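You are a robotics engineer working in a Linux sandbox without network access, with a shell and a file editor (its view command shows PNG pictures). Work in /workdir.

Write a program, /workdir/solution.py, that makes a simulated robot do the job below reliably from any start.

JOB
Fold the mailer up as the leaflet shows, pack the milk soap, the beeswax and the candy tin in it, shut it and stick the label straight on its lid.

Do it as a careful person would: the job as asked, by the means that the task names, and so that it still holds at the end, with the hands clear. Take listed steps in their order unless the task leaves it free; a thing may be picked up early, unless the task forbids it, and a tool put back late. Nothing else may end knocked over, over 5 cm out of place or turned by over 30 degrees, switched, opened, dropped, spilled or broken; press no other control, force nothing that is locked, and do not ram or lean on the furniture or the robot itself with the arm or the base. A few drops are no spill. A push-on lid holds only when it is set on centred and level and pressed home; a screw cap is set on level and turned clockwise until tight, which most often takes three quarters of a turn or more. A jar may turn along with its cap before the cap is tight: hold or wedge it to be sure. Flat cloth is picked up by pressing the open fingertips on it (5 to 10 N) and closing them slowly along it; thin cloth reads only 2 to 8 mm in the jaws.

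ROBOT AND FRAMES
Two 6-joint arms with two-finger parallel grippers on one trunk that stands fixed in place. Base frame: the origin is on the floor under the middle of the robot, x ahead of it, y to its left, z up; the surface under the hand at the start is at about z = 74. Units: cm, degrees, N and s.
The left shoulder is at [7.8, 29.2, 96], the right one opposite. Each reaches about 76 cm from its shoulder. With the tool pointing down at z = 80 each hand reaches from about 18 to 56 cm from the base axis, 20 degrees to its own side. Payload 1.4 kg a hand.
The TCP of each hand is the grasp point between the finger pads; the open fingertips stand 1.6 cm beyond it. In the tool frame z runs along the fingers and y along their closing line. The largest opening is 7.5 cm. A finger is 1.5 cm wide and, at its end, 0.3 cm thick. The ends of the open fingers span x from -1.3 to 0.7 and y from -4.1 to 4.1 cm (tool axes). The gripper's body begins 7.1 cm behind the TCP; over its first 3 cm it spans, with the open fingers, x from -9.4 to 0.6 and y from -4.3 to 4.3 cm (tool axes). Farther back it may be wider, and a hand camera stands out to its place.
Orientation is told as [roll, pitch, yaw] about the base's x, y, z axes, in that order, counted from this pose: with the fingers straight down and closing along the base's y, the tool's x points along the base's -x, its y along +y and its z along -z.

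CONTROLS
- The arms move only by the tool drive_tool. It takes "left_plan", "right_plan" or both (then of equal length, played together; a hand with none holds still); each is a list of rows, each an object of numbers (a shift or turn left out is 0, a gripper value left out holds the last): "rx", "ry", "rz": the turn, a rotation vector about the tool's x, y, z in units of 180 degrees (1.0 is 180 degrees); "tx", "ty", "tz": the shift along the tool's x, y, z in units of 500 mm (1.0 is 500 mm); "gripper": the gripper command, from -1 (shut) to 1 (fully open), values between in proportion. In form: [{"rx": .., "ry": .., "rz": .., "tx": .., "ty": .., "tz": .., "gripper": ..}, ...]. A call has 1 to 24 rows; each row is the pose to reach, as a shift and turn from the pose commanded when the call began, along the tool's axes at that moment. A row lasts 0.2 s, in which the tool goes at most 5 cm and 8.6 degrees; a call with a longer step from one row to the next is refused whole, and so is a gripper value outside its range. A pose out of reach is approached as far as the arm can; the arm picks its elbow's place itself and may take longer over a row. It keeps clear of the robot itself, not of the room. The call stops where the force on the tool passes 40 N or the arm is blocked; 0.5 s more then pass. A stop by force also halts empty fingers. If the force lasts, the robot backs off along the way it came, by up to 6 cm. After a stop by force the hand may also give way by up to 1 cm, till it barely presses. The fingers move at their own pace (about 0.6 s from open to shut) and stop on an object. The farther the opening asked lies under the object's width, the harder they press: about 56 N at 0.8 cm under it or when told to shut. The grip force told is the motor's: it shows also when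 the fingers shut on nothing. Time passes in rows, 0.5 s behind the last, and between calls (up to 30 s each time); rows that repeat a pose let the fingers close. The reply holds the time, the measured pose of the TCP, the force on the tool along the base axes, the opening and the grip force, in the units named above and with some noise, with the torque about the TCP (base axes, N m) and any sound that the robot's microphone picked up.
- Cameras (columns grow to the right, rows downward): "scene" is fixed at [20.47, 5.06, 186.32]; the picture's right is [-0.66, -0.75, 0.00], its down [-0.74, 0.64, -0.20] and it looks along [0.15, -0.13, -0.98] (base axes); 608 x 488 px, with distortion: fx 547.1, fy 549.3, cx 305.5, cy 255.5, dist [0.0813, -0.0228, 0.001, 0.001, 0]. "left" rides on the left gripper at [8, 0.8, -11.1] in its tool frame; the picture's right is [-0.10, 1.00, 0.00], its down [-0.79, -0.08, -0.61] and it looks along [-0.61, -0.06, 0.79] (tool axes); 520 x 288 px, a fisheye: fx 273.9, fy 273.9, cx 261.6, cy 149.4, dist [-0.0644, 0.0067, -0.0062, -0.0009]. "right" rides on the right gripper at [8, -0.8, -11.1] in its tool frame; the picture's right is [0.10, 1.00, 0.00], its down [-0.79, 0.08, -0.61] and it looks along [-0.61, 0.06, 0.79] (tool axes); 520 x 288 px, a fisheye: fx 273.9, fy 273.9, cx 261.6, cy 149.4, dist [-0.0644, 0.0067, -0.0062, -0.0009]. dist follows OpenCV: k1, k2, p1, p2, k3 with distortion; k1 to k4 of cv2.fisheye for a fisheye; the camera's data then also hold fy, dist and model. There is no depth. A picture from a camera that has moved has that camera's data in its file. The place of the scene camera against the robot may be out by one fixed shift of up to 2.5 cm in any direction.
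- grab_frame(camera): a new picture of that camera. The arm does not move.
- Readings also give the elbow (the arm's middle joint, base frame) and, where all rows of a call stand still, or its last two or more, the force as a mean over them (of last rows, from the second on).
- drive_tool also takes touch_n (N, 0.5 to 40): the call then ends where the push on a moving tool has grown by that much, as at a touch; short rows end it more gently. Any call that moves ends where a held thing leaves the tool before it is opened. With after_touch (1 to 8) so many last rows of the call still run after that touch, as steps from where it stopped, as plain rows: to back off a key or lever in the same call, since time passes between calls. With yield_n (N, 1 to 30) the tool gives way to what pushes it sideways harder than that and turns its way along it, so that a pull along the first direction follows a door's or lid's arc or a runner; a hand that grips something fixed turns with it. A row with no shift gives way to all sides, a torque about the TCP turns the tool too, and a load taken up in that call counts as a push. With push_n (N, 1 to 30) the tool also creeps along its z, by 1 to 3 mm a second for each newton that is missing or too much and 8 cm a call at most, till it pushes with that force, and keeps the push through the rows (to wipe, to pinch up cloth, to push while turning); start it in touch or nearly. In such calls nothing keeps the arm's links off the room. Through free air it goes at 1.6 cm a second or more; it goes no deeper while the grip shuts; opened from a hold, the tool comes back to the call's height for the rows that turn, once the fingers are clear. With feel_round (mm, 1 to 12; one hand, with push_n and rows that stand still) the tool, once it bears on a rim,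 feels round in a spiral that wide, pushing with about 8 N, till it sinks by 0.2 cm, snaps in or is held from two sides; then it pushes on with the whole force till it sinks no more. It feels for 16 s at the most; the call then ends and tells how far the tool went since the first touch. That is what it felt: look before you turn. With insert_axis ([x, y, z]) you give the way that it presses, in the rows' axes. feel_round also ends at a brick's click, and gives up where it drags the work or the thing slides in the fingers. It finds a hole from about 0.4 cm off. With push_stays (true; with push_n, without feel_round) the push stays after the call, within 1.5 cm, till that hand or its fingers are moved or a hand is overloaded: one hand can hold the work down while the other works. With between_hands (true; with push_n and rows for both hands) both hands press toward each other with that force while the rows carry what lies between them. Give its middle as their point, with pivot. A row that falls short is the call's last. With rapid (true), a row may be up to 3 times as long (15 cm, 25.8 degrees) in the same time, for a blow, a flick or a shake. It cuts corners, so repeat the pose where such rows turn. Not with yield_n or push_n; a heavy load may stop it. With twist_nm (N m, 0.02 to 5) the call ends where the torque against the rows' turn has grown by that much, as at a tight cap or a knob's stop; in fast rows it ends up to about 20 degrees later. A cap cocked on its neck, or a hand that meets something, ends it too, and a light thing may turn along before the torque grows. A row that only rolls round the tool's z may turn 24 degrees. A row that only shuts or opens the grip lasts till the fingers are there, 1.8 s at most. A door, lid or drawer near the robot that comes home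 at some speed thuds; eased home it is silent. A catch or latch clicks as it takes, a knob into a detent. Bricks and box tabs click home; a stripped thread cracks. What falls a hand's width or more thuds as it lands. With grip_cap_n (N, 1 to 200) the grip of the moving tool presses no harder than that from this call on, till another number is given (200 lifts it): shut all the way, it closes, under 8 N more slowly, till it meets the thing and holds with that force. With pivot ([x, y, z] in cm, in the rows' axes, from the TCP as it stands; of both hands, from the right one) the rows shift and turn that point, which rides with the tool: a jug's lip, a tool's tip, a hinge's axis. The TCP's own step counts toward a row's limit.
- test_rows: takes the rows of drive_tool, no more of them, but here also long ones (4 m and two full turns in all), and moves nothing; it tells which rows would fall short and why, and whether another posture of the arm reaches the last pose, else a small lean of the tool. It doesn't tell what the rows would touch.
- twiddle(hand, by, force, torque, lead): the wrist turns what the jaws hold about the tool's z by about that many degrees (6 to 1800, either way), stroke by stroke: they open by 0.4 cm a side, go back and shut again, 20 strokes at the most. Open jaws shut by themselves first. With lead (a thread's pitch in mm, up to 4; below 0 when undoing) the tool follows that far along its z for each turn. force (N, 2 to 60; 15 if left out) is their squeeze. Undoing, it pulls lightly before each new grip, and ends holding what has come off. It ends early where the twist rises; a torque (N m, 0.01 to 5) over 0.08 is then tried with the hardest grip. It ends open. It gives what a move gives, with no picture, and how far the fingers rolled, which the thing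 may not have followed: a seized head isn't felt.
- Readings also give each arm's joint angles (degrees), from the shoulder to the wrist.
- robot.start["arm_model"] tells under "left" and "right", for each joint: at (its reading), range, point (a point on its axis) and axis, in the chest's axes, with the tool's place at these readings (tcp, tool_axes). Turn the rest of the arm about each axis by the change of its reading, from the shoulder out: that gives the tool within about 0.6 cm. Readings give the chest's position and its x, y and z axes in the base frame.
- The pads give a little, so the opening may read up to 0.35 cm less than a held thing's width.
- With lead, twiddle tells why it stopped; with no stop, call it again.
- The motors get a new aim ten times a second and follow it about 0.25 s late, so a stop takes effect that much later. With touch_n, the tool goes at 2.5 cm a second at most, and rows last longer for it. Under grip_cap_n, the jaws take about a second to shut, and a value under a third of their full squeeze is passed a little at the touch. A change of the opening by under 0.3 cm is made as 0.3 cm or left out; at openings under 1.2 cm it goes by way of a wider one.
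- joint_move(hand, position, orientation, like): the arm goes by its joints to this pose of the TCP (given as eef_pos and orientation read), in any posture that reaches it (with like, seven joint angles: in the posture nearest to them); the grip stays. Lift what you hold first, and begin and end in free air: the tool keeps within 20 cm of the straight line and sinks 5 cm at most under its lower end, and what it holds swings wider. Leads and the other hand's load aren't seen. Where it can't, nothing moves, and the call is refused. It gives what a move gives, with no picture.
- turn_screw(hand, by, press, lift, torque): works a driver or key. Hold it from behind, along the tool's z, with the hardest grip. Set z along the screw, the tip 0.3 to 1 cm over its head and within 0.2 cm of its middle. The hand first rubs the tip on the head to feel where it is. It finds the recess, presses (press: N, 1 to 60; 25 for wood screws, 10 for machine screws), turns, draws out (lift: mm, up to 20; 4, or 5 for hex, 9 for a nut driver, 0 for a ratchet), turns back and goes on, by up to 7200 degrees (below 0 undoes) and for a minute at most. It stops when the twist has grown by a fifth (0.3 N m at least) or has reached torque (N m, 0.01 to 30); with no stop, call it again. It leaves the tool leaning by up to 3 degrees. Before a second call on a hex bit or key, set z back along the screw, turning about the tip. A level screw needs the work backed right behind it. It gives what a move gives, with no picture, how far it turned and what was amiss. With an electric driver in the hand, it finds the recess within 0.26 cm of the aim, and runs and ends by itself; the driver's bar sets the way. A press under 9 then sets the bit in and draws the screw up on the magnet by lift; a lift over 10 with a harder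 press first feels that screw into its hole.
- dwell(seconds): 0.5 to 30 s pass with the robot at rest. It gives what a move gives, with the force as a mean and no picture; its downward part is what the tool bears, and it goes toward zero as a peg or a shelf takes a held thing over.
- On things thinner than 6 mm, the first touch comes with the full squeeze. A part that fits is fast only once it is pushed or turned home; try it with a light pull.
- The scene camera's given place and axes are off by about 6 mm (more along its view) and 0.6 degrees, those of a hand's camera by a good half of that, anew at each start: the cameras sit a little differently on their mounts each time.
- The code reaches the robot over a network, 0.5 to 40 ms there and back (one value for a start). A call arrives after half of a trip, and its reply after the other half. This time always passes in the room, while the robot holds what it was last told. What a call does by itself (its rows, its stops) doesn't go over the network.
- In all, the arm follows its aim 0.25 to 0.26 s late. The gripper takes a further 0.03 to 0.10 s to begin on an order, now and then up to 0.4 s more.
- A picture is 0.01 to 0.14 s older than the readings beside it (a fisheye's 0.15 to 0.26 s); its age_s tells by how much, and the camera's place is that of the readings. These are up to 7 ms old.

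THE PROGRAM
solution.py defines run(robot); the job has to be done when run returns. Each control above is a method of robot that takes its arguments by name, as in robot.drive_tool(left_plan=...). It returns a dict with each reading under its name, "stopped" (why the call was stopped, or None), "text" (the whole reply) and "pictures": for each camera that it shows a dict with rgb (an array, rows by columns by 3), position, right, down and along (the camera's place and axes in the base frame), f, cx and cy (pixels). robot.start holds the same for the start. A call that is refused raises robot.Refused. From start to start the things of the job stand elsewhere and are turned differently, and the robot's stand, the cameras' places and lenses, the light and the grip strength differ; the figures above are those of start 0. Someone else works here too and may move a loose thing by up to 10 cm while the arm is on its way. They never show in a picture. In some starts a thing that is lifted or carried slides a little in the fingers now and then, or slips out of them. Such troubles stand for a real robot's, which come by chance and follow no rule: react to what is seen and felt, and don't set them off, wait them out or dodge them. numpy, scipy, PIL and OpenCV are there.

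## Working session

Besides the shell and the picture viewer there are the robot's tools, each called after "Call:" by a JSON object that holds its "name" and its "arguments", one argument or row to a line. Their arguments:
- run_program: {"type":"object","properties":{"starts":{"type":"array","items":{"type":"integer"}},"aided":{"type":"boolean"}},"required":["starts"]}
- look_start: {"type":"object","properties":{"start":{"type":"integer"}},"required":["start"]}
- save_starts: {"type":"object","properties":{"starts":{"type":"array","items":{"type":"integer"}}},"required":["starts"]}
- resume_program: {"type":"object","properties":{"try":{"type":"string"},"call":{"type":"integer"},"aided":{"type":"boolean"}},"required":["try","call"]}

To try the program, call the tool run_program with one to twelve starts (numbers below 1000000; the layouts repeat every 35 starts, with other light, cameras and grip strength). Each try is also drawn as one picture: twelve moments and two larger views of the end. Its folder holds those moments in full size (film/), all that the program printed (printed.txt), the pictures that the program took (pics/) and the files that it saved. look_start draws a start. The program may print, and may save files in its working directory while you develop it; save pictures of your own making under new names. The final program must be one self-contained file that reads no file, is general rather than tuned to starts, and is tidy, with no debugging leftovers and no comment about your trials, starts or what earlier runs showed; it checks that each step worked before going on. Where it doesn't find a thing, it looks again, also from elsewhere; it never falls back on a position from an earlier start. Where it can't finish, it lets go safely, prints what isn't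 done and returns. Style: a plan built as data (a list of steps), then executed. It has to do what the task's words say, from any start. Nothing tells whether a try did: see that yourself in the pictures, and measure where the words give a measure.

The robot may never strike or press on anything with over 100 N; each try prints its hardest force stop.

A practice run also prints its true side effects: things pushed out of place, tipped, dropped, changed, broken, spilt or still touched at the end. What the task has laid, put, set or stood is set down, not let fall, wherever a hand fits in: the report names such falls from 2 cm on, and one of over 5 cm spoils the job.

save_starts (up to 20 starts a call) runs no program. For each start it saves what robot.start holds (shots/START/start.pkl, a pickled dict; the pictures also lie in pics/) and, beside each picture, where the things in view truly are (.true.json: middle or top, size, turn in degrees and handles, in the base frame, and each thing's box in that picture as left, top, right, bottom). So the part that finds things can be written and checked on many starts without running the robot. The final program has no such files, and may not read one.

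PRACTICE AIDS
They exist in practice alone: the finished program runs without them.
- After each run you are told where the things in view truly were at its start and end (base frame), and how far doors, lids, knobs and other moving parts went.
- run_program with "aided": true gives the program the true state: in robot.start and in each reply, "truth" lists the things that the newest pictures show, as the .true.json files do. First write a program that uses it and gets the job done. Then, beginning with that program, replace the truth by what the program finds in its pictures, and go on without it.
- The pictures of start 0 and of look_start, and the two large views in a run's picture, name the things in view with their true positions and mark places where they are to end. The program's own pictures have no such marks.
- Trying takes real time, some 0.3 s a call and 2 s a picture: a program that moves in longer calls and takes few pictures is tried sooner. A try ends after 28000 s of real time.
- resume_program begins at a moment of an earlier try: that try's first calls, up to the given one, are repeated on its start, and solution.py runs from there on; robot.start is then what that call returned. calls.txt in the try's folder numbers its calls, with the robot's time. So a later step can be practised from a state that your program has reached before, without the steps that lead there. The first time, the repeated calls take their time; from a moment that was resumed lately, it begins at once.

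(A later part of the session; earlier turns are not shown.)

View /workdir/dev/m0.jpg

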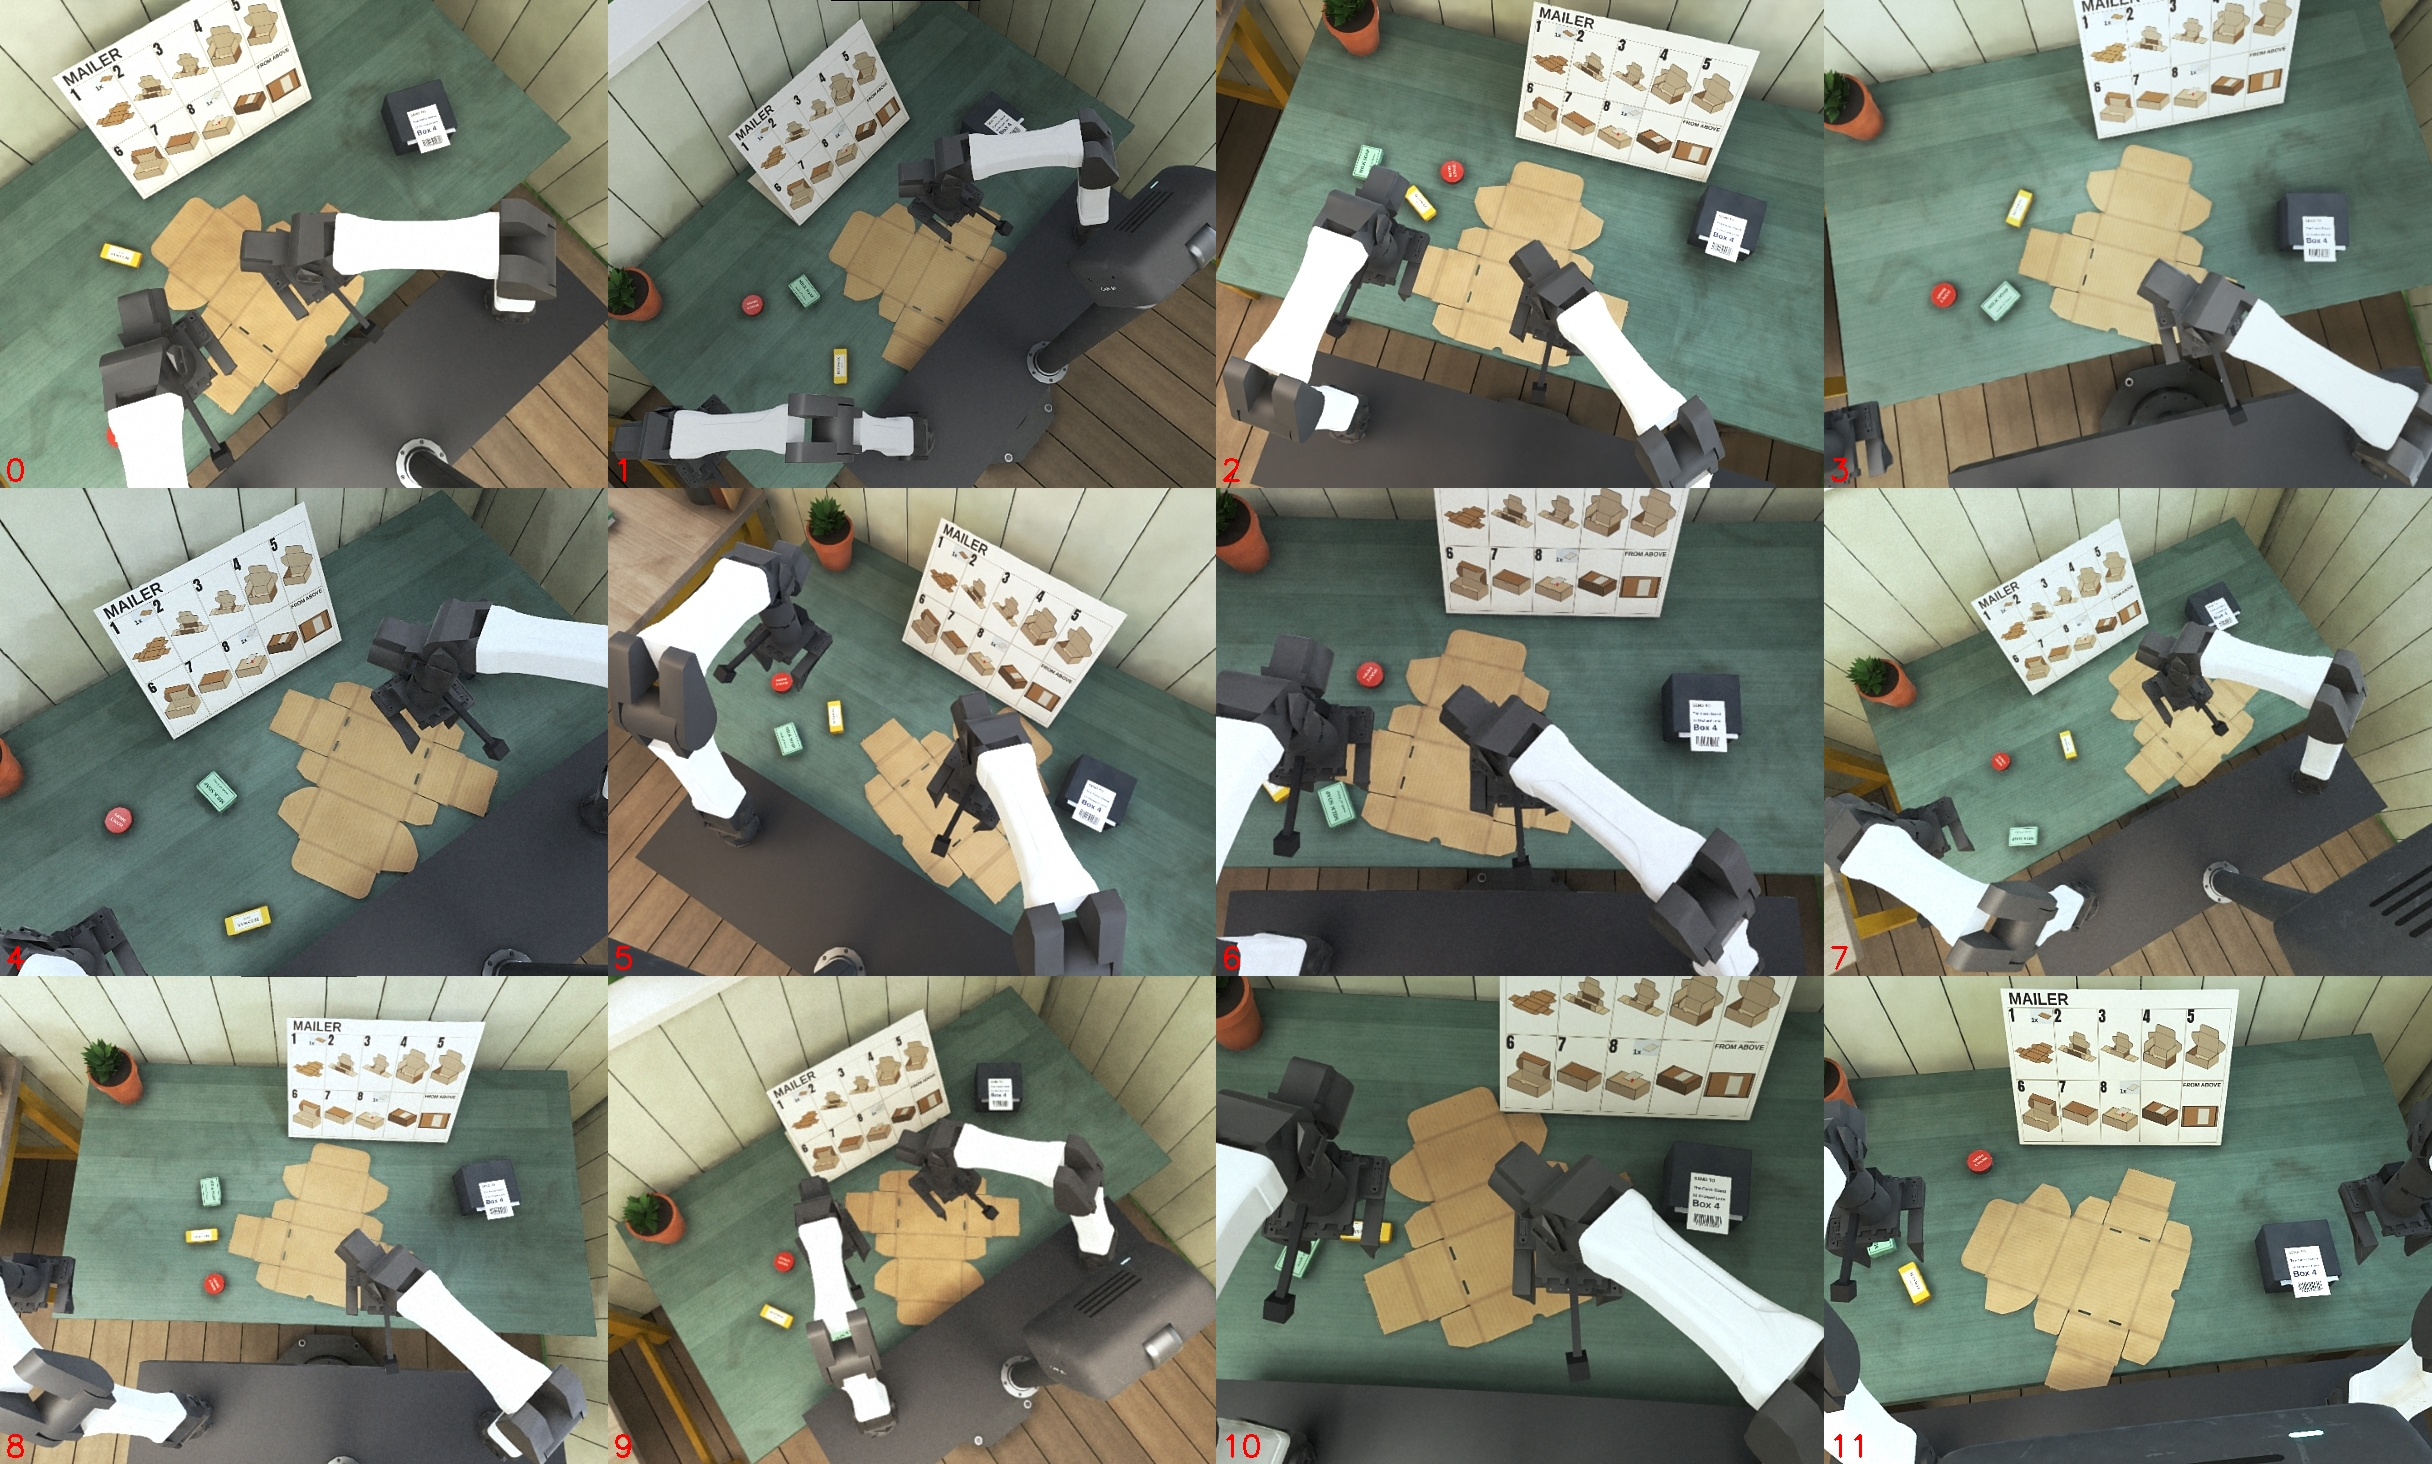

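View /workdir/dev/m1.jpg

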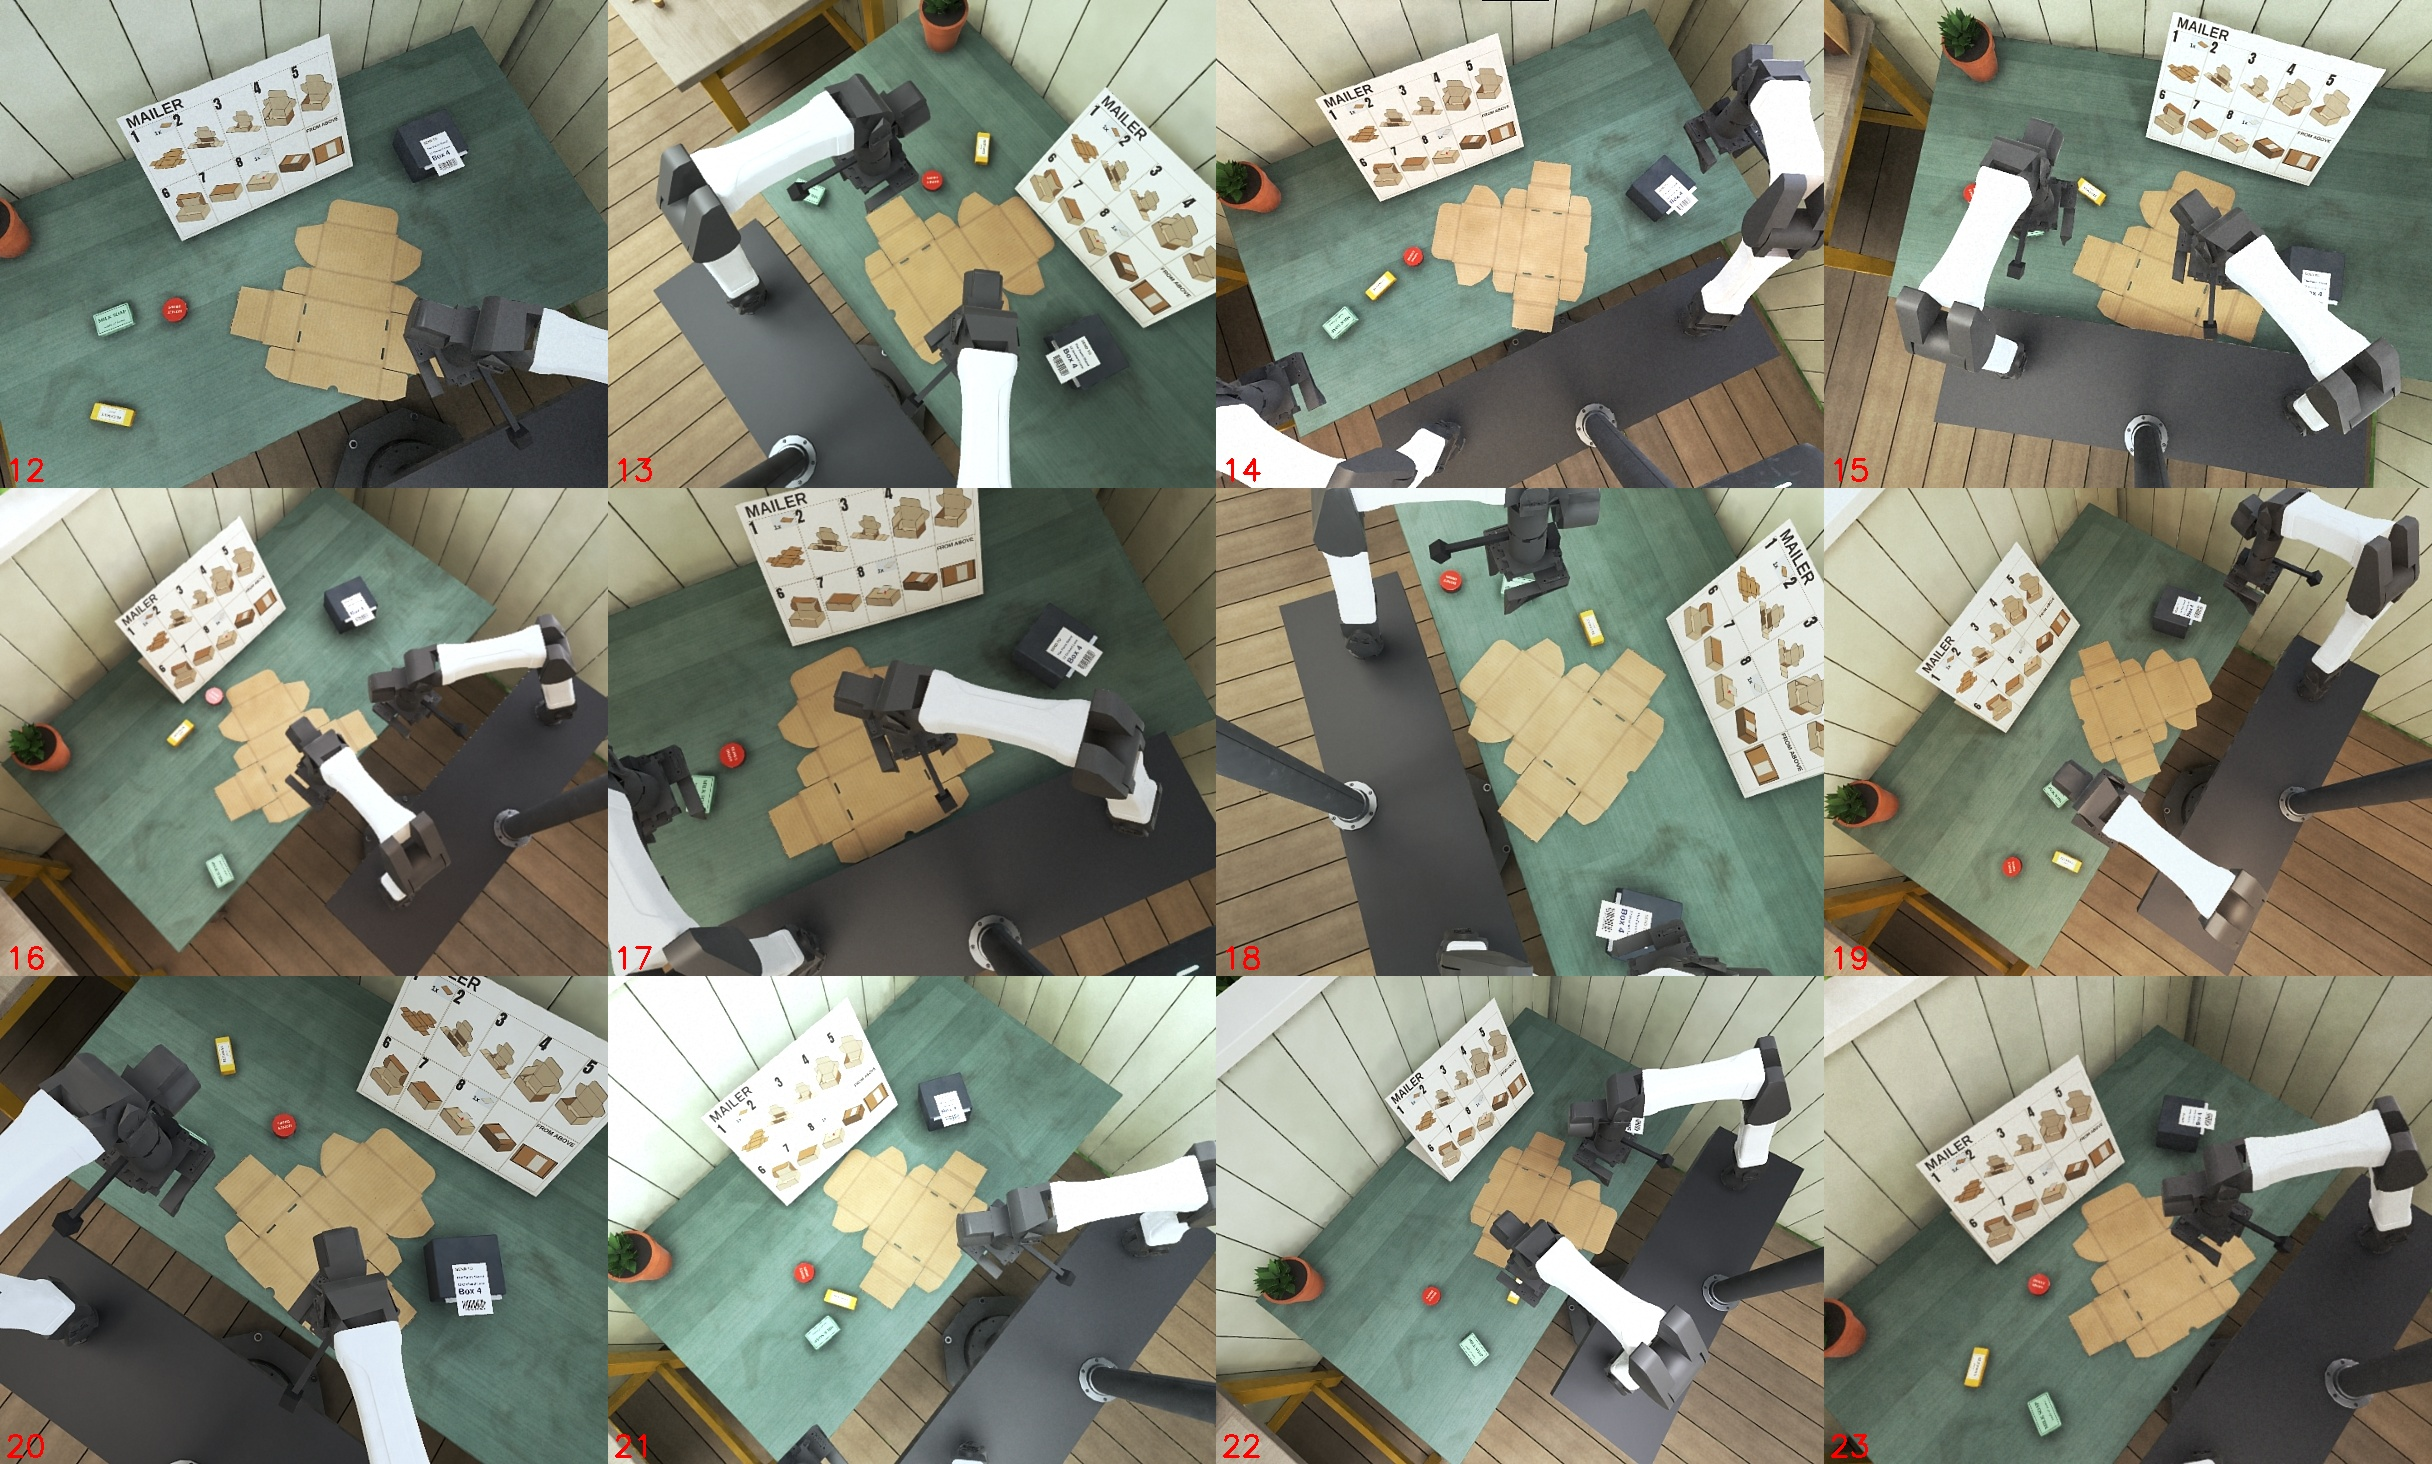

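View /workdir/dev/m2.jpg

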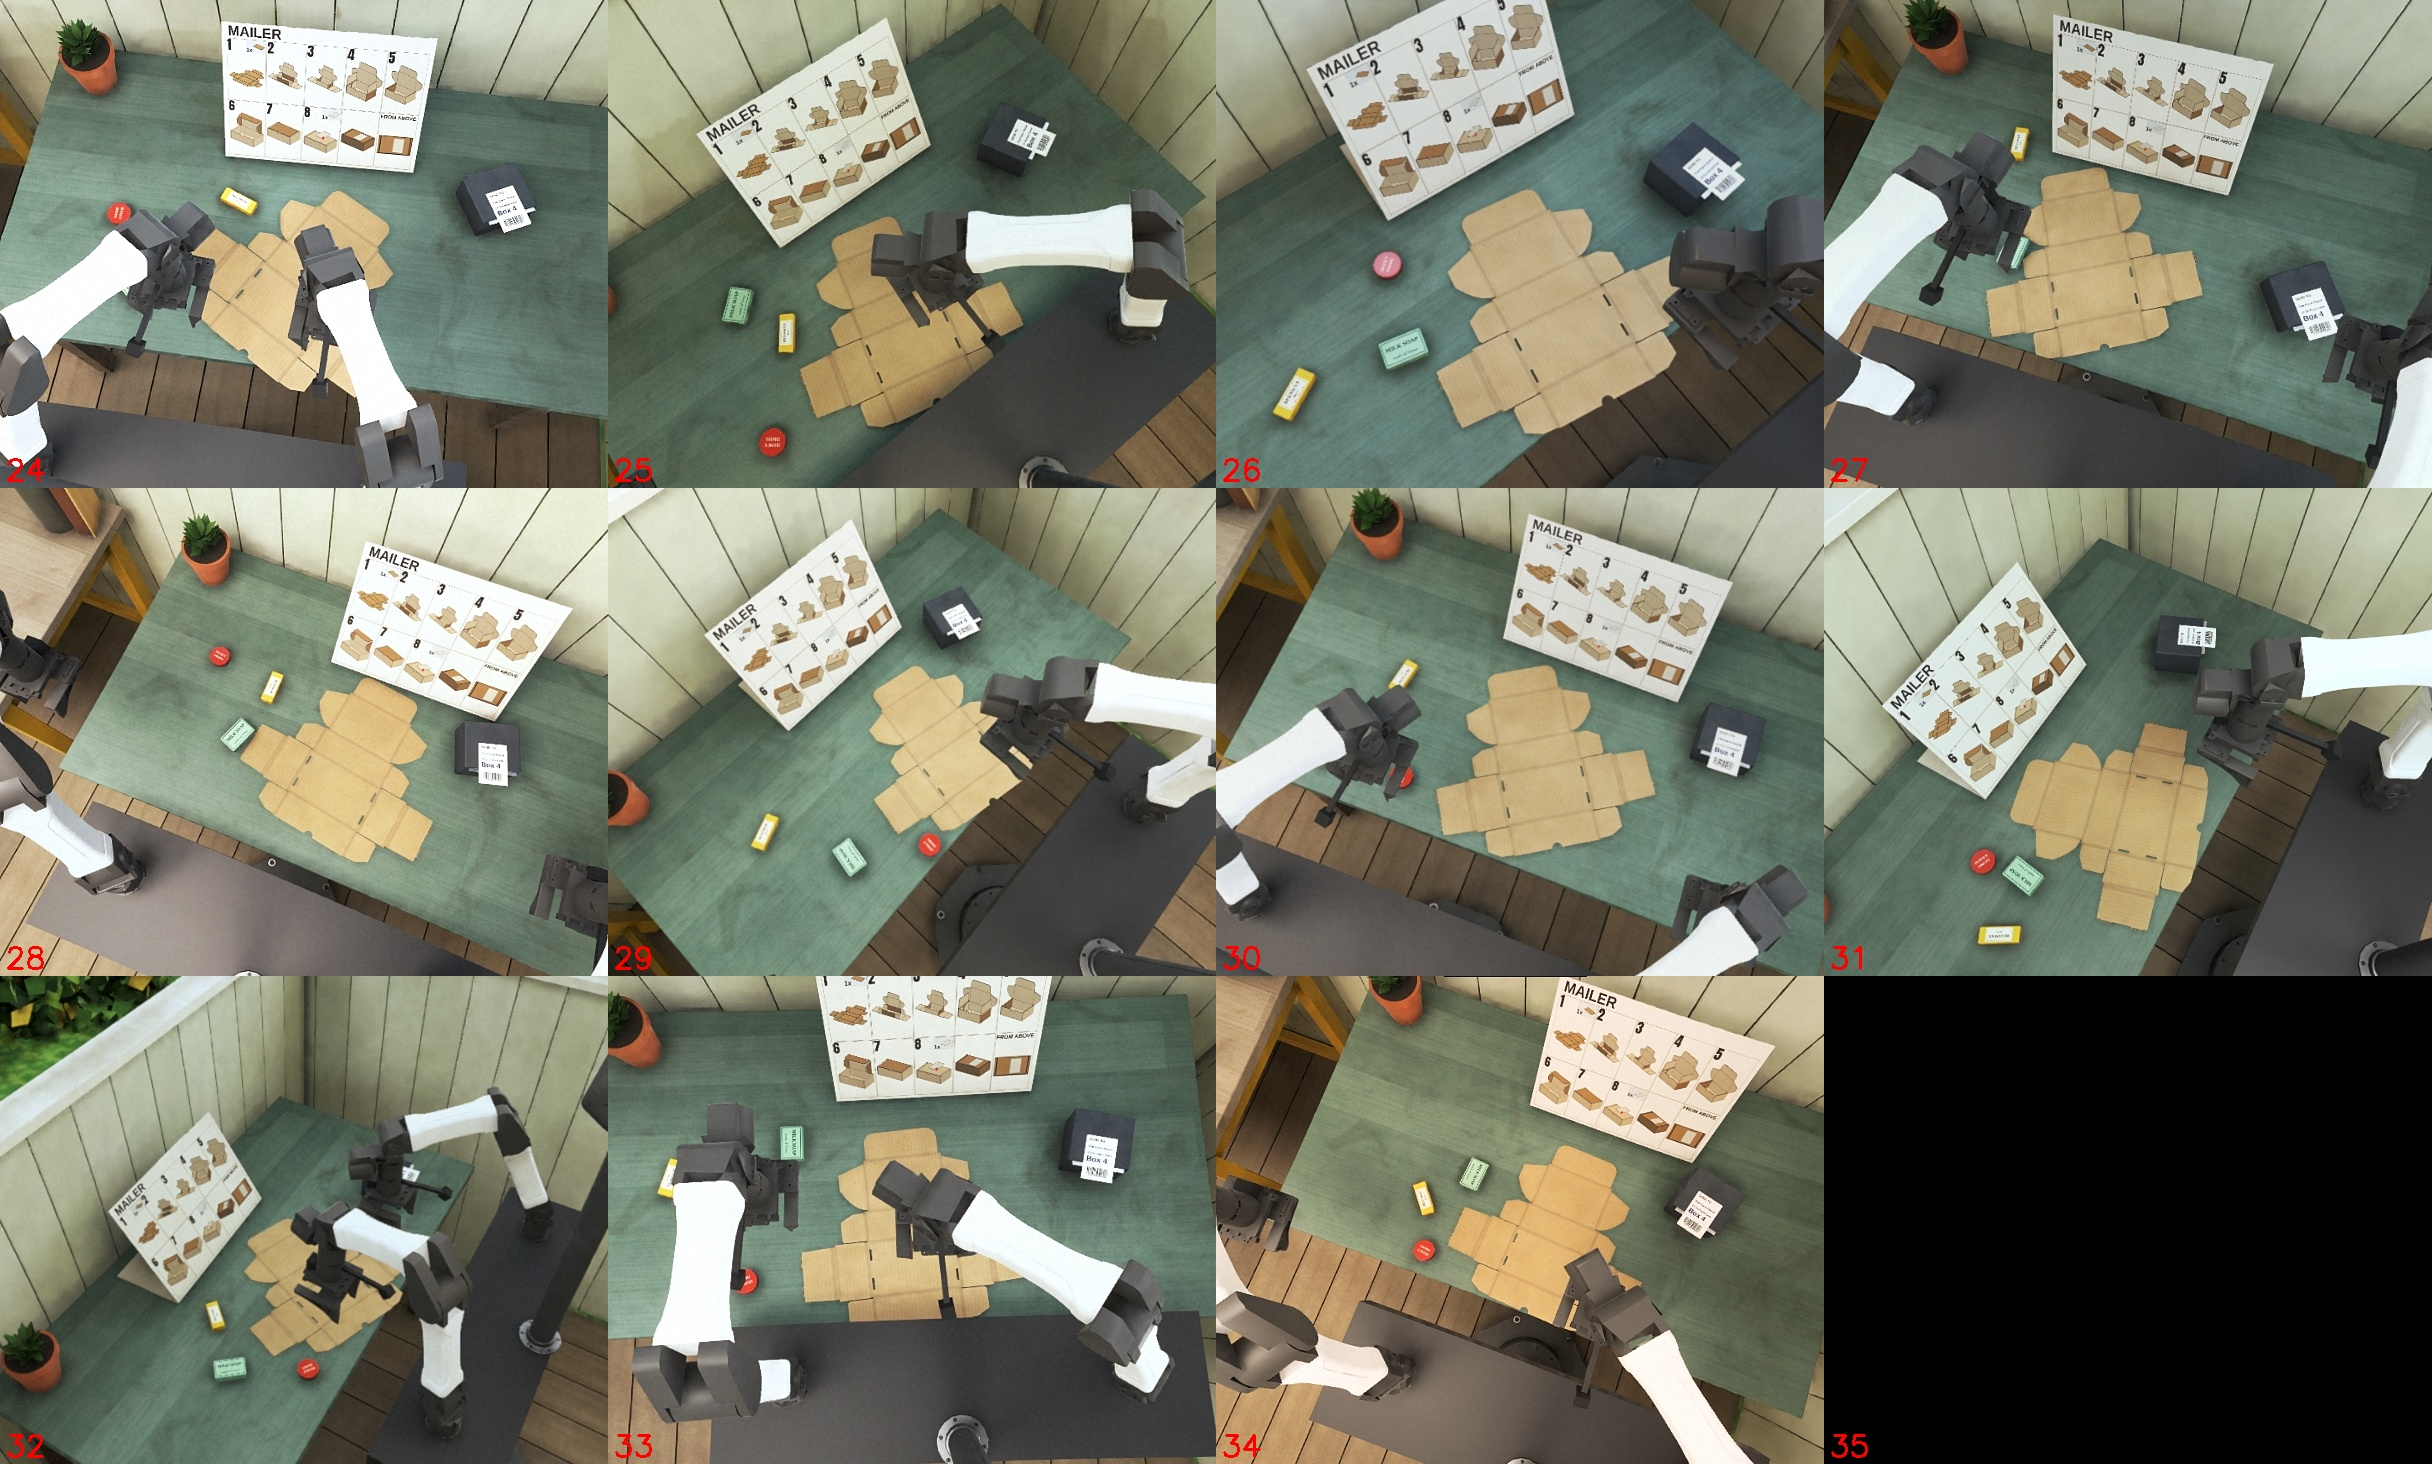

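View /workdir/dev/leaf.png

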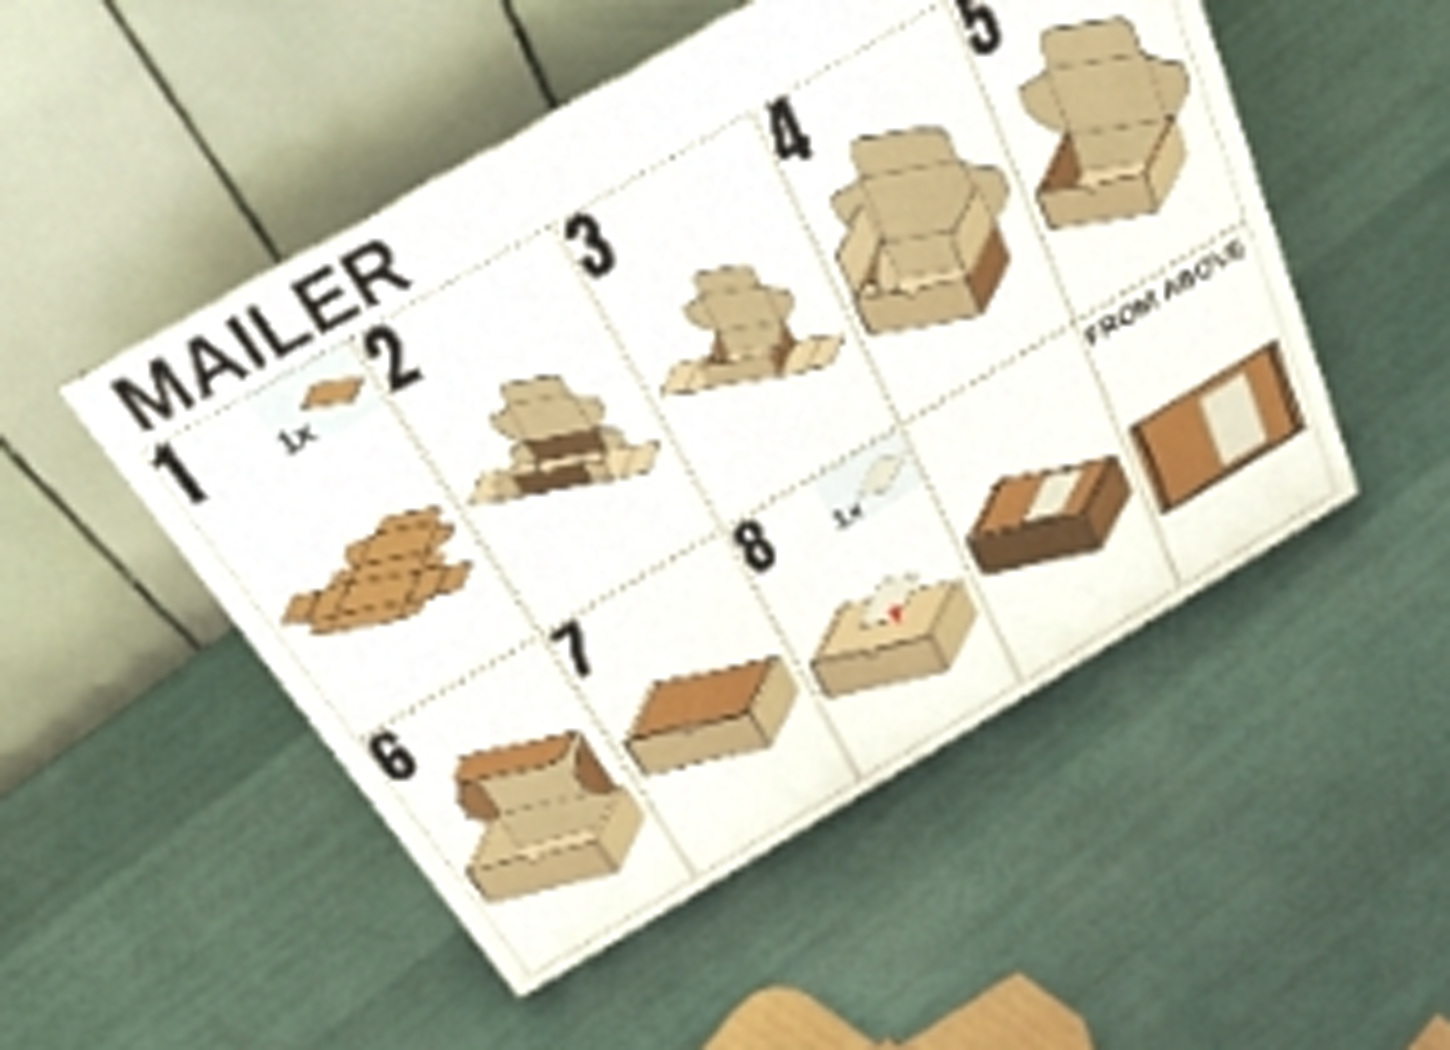

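```bash
cd /workdir; cat > dev/geom.py <<'E'
import json,pickle,glob
import numpy as np
from collections import defaultdict
D=defaultdict(list)
for s in range(35):
    T={}
    for c in ['scene','left','right']:
        for t in json.load(open(f'shots/{s}/pics/000_{c}.true.json'))['things']: T[t['name']]=t
    m=T['mailer']; c=np.array(m['centre']); a=np.radians(m['yaw']+90)
    R=np.array([[np.cos(a),-np.sin(a),0],[np.sin(a),np.cos(a),0],[0,0,1]])
    for n,t in T.items():
        if 'moves' in t:
            h=t.get('handles',[[np.nan]*3])[0]
            D[n].append(np.r_[R.T@(t['centre']-c),R.T@(t['pivot']-c),R.T@t['axis'],R.T@(h-c),t['now'],t['shut_open']])
        else: D['_'+n].append(s)
np.set_printoptions(precision=2,suppress=True,linewidth=200)
for n,v in sorted(D.items()):
    if n[0]=='_': print(n,len(v))
    else: print(f'{n:28s}',len(v),np.mean(v,0),np.nanmax(np.std(v,0)).round(2))
E
python3 dev/geom.py; cat shots/11/pics/000_scene.true.json | python3 -m json.tool --compact | tr '{' '\n' | grep -i -E "label|lid|flap|tuck"
```

```text
_beeswax 35
_candy tin 35
_label 35
_label feeder 7
_mailer 35
_mailer inside 35
_milk soap 35
mailer back wall             26 [ 8.9  -0.01  0.    5.65 -0.    0.   -0.   -1.    0.     nan   nan   nan  0.   90.    0.  ] 0.06
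mailer front wall            30 [-8.87 -0.01  0.   -5.65 -0.    0.   -0.    1.    0.     nan   nan   nan  0.   90.    0.  ] 0.06
mailer left back ear         9 [ 8.74 11.5   0.01  8.95  9.02  0.01  1.   -0.    0.    8.36 13.46  0.01  0.   90.    0.  ] 0.07
mailer left front ear        25 [-8.78 11.51  0.   -8.98  8.99  0.    1.   -0.    0.   -8.37 13.44  0.    0.   90.    0.  ] 0.1
mailer left inner wall       20 [-0.01 19.72  0.01 -0.01 16.52  0.01  1.    0.    0.   -0.03 22.15  0.01  0.   90.    0.  ] 0.14
mailer left lid wing         9 [17.64 10.61  0.   17.46  8.22  0.    1.   -0.    0.   18.78 12.99  0.    0.   90.    0.  ] 0.09
mailer left outer wall       27 [-0.01 12.6   0.   -0.01  9.34  0.    1.    0.    0.     nan   nan   nan  0.   90.    0.  ] 0.08
mailer left wall top         21 [-0.03 16.19  0.   -0.02 15.82  0.    1.    0.    0.     nan   nan   nan  0.   90.    0.  ] 0.12
mailer lid                   13 [17.64 -0.01  0.   12.13 -0.    0.   -0.   -1.    0.     nan   nan   nan  0.   90.    0.  ] 0.08
mailer right back ear        27 [  8.76 -11.5    0.     8.98  -8.98   0.    -1.     0.     0.     8.38 -13.42   0.     0.    90.     0.  ] 0.07
mailer right front ear       28 [ -8.77 -11.5    0.    -8.98  -9.     0.    -1.    -0.     0.    -8.38 -13.44   0.     0.    90.     0.  ] 0.08
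mailer right inner wall      28 [  0.01 -19.71   0.     0.01 -16.51   0.    -1.    -0.     0.     0.02 -22.13   0.     0.    90.     0.  ] 0.12
mailer right lid wing        12 [ 17.65 -10.61   0.    17.47  -8.2    0.    -1.     0.     0.    18.77 -12.98   0.     0.    90.     0.  ] 0.08
mailer right outer wall      28 [  0.   -12.59   0.     0.01  -9.33   0.    -1.    -0.     0.      nan    nan    nan   0.    90.     0.  ] 0.07
mailer right wall top        28 [  0.01 -16.17   0.     0.01 -15.83   0.    -1.    -0.     0.      nan    nan    nan   0.    90.     0.  ] 0.08
mailer tuck flap             4 [25.99  0.02  0.   23.12  0.01  0.   -0.   -1.    0.   28.11 -0.01  0.    0.   90.    0.  ] 0.09
"name":"label","centre":[32.4,-33.7,81.5],"size":[6.0,9.0,0.0],"yaw":-91.0,"tilt":0,"foot_top_z":[81.4,81.6],"box":[461,270,506,322]},
"name":"label feeder","centre":[36.2,-33.8,77.7],"size":[12.0,11.8,7.5],"yaw":-91.0,"tilt":0,"foot_top_z":[74.0,81.5],"box":[431,243,518,318]},
"name":"mailer left lid wing","centre":[36.1,20.1,74.1],"handles":[[34.4,22.2,74.1]],"moves":"turns","axis":[0.43,0.9,0.0],"pivot":[38.2,18.9,74.1],"now":0.0,"shut_open":[90.0,0.0],"box":[161,302,214,339]},
"name":"mailer tuck flap","centre":[49.2,23.1,74.1],"handles":[[50.1,25.0,74.1]],"moves":"turns","axis":[0.9,-0.43,0.0],"pivot":[48.0,20.5,74.1],"now":-0.0,"shut_open":[90.0,0.0],"box":[137,223,195,299]},
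"name":"mailer lid","centre":[45.6,15.6,74.1],"moves":"turns","axis":[0.9,-0.43,0.0],"pivot":[43.3,10.6,74.1],"now":-0.0,"shut_open":[90.0,0.0],"box":[160,226,247,319]},
"name":"mailer right lid wing","centre":[55.2,11.0,74.1],"handles":[[57.9,11.0,74.1]],"moves":"turns","axis":[-0.43,-0.9,0.0],"pivot":[53.0,11.9,74.1],"now":0.0,"shut_open":[90.0,0.0],"box":[199,207,247,242]},
```

Call:
{"name": "look_start", "arguments": {
  "start": 27
}}

```text
time: 0.0
left_eef_pos: [31.86, 23.54, 97.75]
left_orientation: [0.3, -0.4, 0.0]
left_contact_force: [-0.4, -0.3, 1.1]
left_torque: [0.02, -0.05, -0.02]
left_grip_width: 7.5
left_gripper_force: 0.1
left_joint angles: [12.2, 7.8, 0.0, 96.8, 75.1, 90.4, 12.3]
left_elbow: [11.5, 28.82, 122.22]
right_eef_pos: [30.11, -39.53, 95.31]
right_orientation: [-0.5, 0.2, -0.2]
right_contact_force: [0.3, 0.8, 0.1]
right_torque: [-0.01, -0.01, 0.02]
right_grip_width: 7.5
right_gripper_force: 0.0
right_joint angles: [-18.2, 6.6, 0.0, 103.8, 69.7, 90.5, -18.0]
right_elbow: [10.8, -31.6, 122.22]
chest position: [-0.01, -0.0, 95.99]
chest axes: [[1.0, 0.0, 0.0], [0.0, 1.0, 0.0], [0.0, 0.0, 1.0]]
pictures: runs/003_start27/pics/000_scene.png, runs/003_start27/pics/000_right.png, runs/003_start27/pics/000_left.png
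```

View /workdir/runs/003_start27/pics/000_scene.png

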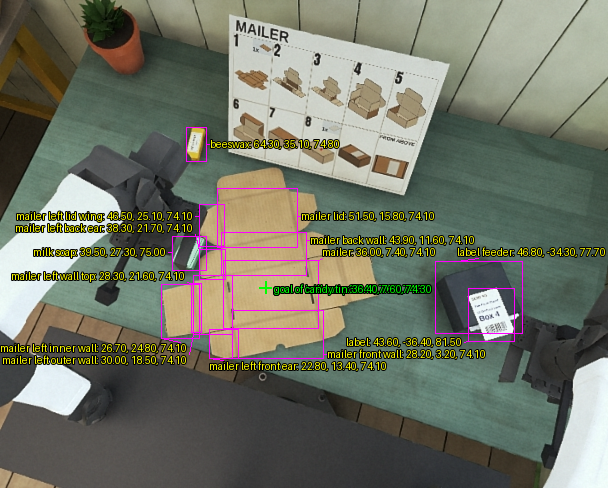

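```bash
cd /workdir; cat > dev/cam.py <<'E'
import numpy as np, cv2, json, pickle
def project(cam,P):
    P=np.asarray(P,float); sh=P.shape[:-1]; d=P.reshape(-1,3)-np.asarray(cam['position'])
    x=d@np.asarray(cam['right']); y=d@np.asarray(cam['down']); z=d@np.asarray(cam['along'])
    k=cam['dist']
    if cam['model']=='fisheye':
        r=np.hypot(x,y)+1e-9; th=np.arctan2(r,z); t2=th*th
        s=th*(1+t2*(k[0]+t2*(k[1]+t2*(k[2]+t2*k[3]))))/r
        u,v=x*s,y*s
    else:
        x,y=x/z,y/z; r2=x*x+y*y; s=1+r2*(k[0]+r2*(k[1]+r2*k[4]))
        u=x*s+2*k[2]*x*y+k[3]*(r2+2*x*x); v=y*s+k[2]*(r2+2*y*y)+2*k[3]*x*y
    return np.stack([cam['f']*u+cam['cx'],cam['fy']*v+cam['cy']],-1).reshape(*sh,2)
def truth(s):
    T={}
    for c in ['scene','left','right']:
        for t in json.load(open(f'/workdir/shots/{s}/pics/000_{c}.true.json'))['things']: T[t['name']]=t
    return T
def start(s): return pickle.load(open(f'/workdir/shots/{s}/start.pkl','rb'))
E
cat > dev/ortho.py <<'E'
from cam import *
out=[]
for s in [11,26]:
    T=truth(s); cam=start(s)['pictures']['scene']
    m=T['mailer']; c=np.array(m['centre']); a=np.radians(m['yaw']+90)
    R=np.array([[np.cos(a),-np.sin(a),0],[np.sin(a),np.cos(a),0],[0,0,1]])
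    X,Y=np.meshgrid(np.arange(32,-15,-0.05),np.arange(26,-26,-0.05),indexing='ij')
    P=np.stack([X,Y,X*0+0.2],-1)@R.T+c
    uv=project(cam,P).astype(np.float32)
    o=cv2.remap(cam['rgb'][...,::-1],uv[...,0],uv[...,1],cv2.INTER_CUBIC)
    for x in range(-15,32,5): cv2.putText(o,str(x),(0,int((32-x)*20)),0,.5,(255,255,255)); cv2.line(o,(0,int((32-x)*20)),(15,int((32-x)*20)),(255,255,255))
    out.append(o)
cv2.imwrite('ortho.png',np.hstack(out))
E
cd dev; python3 ortho.py
```

```text
(no output)
```

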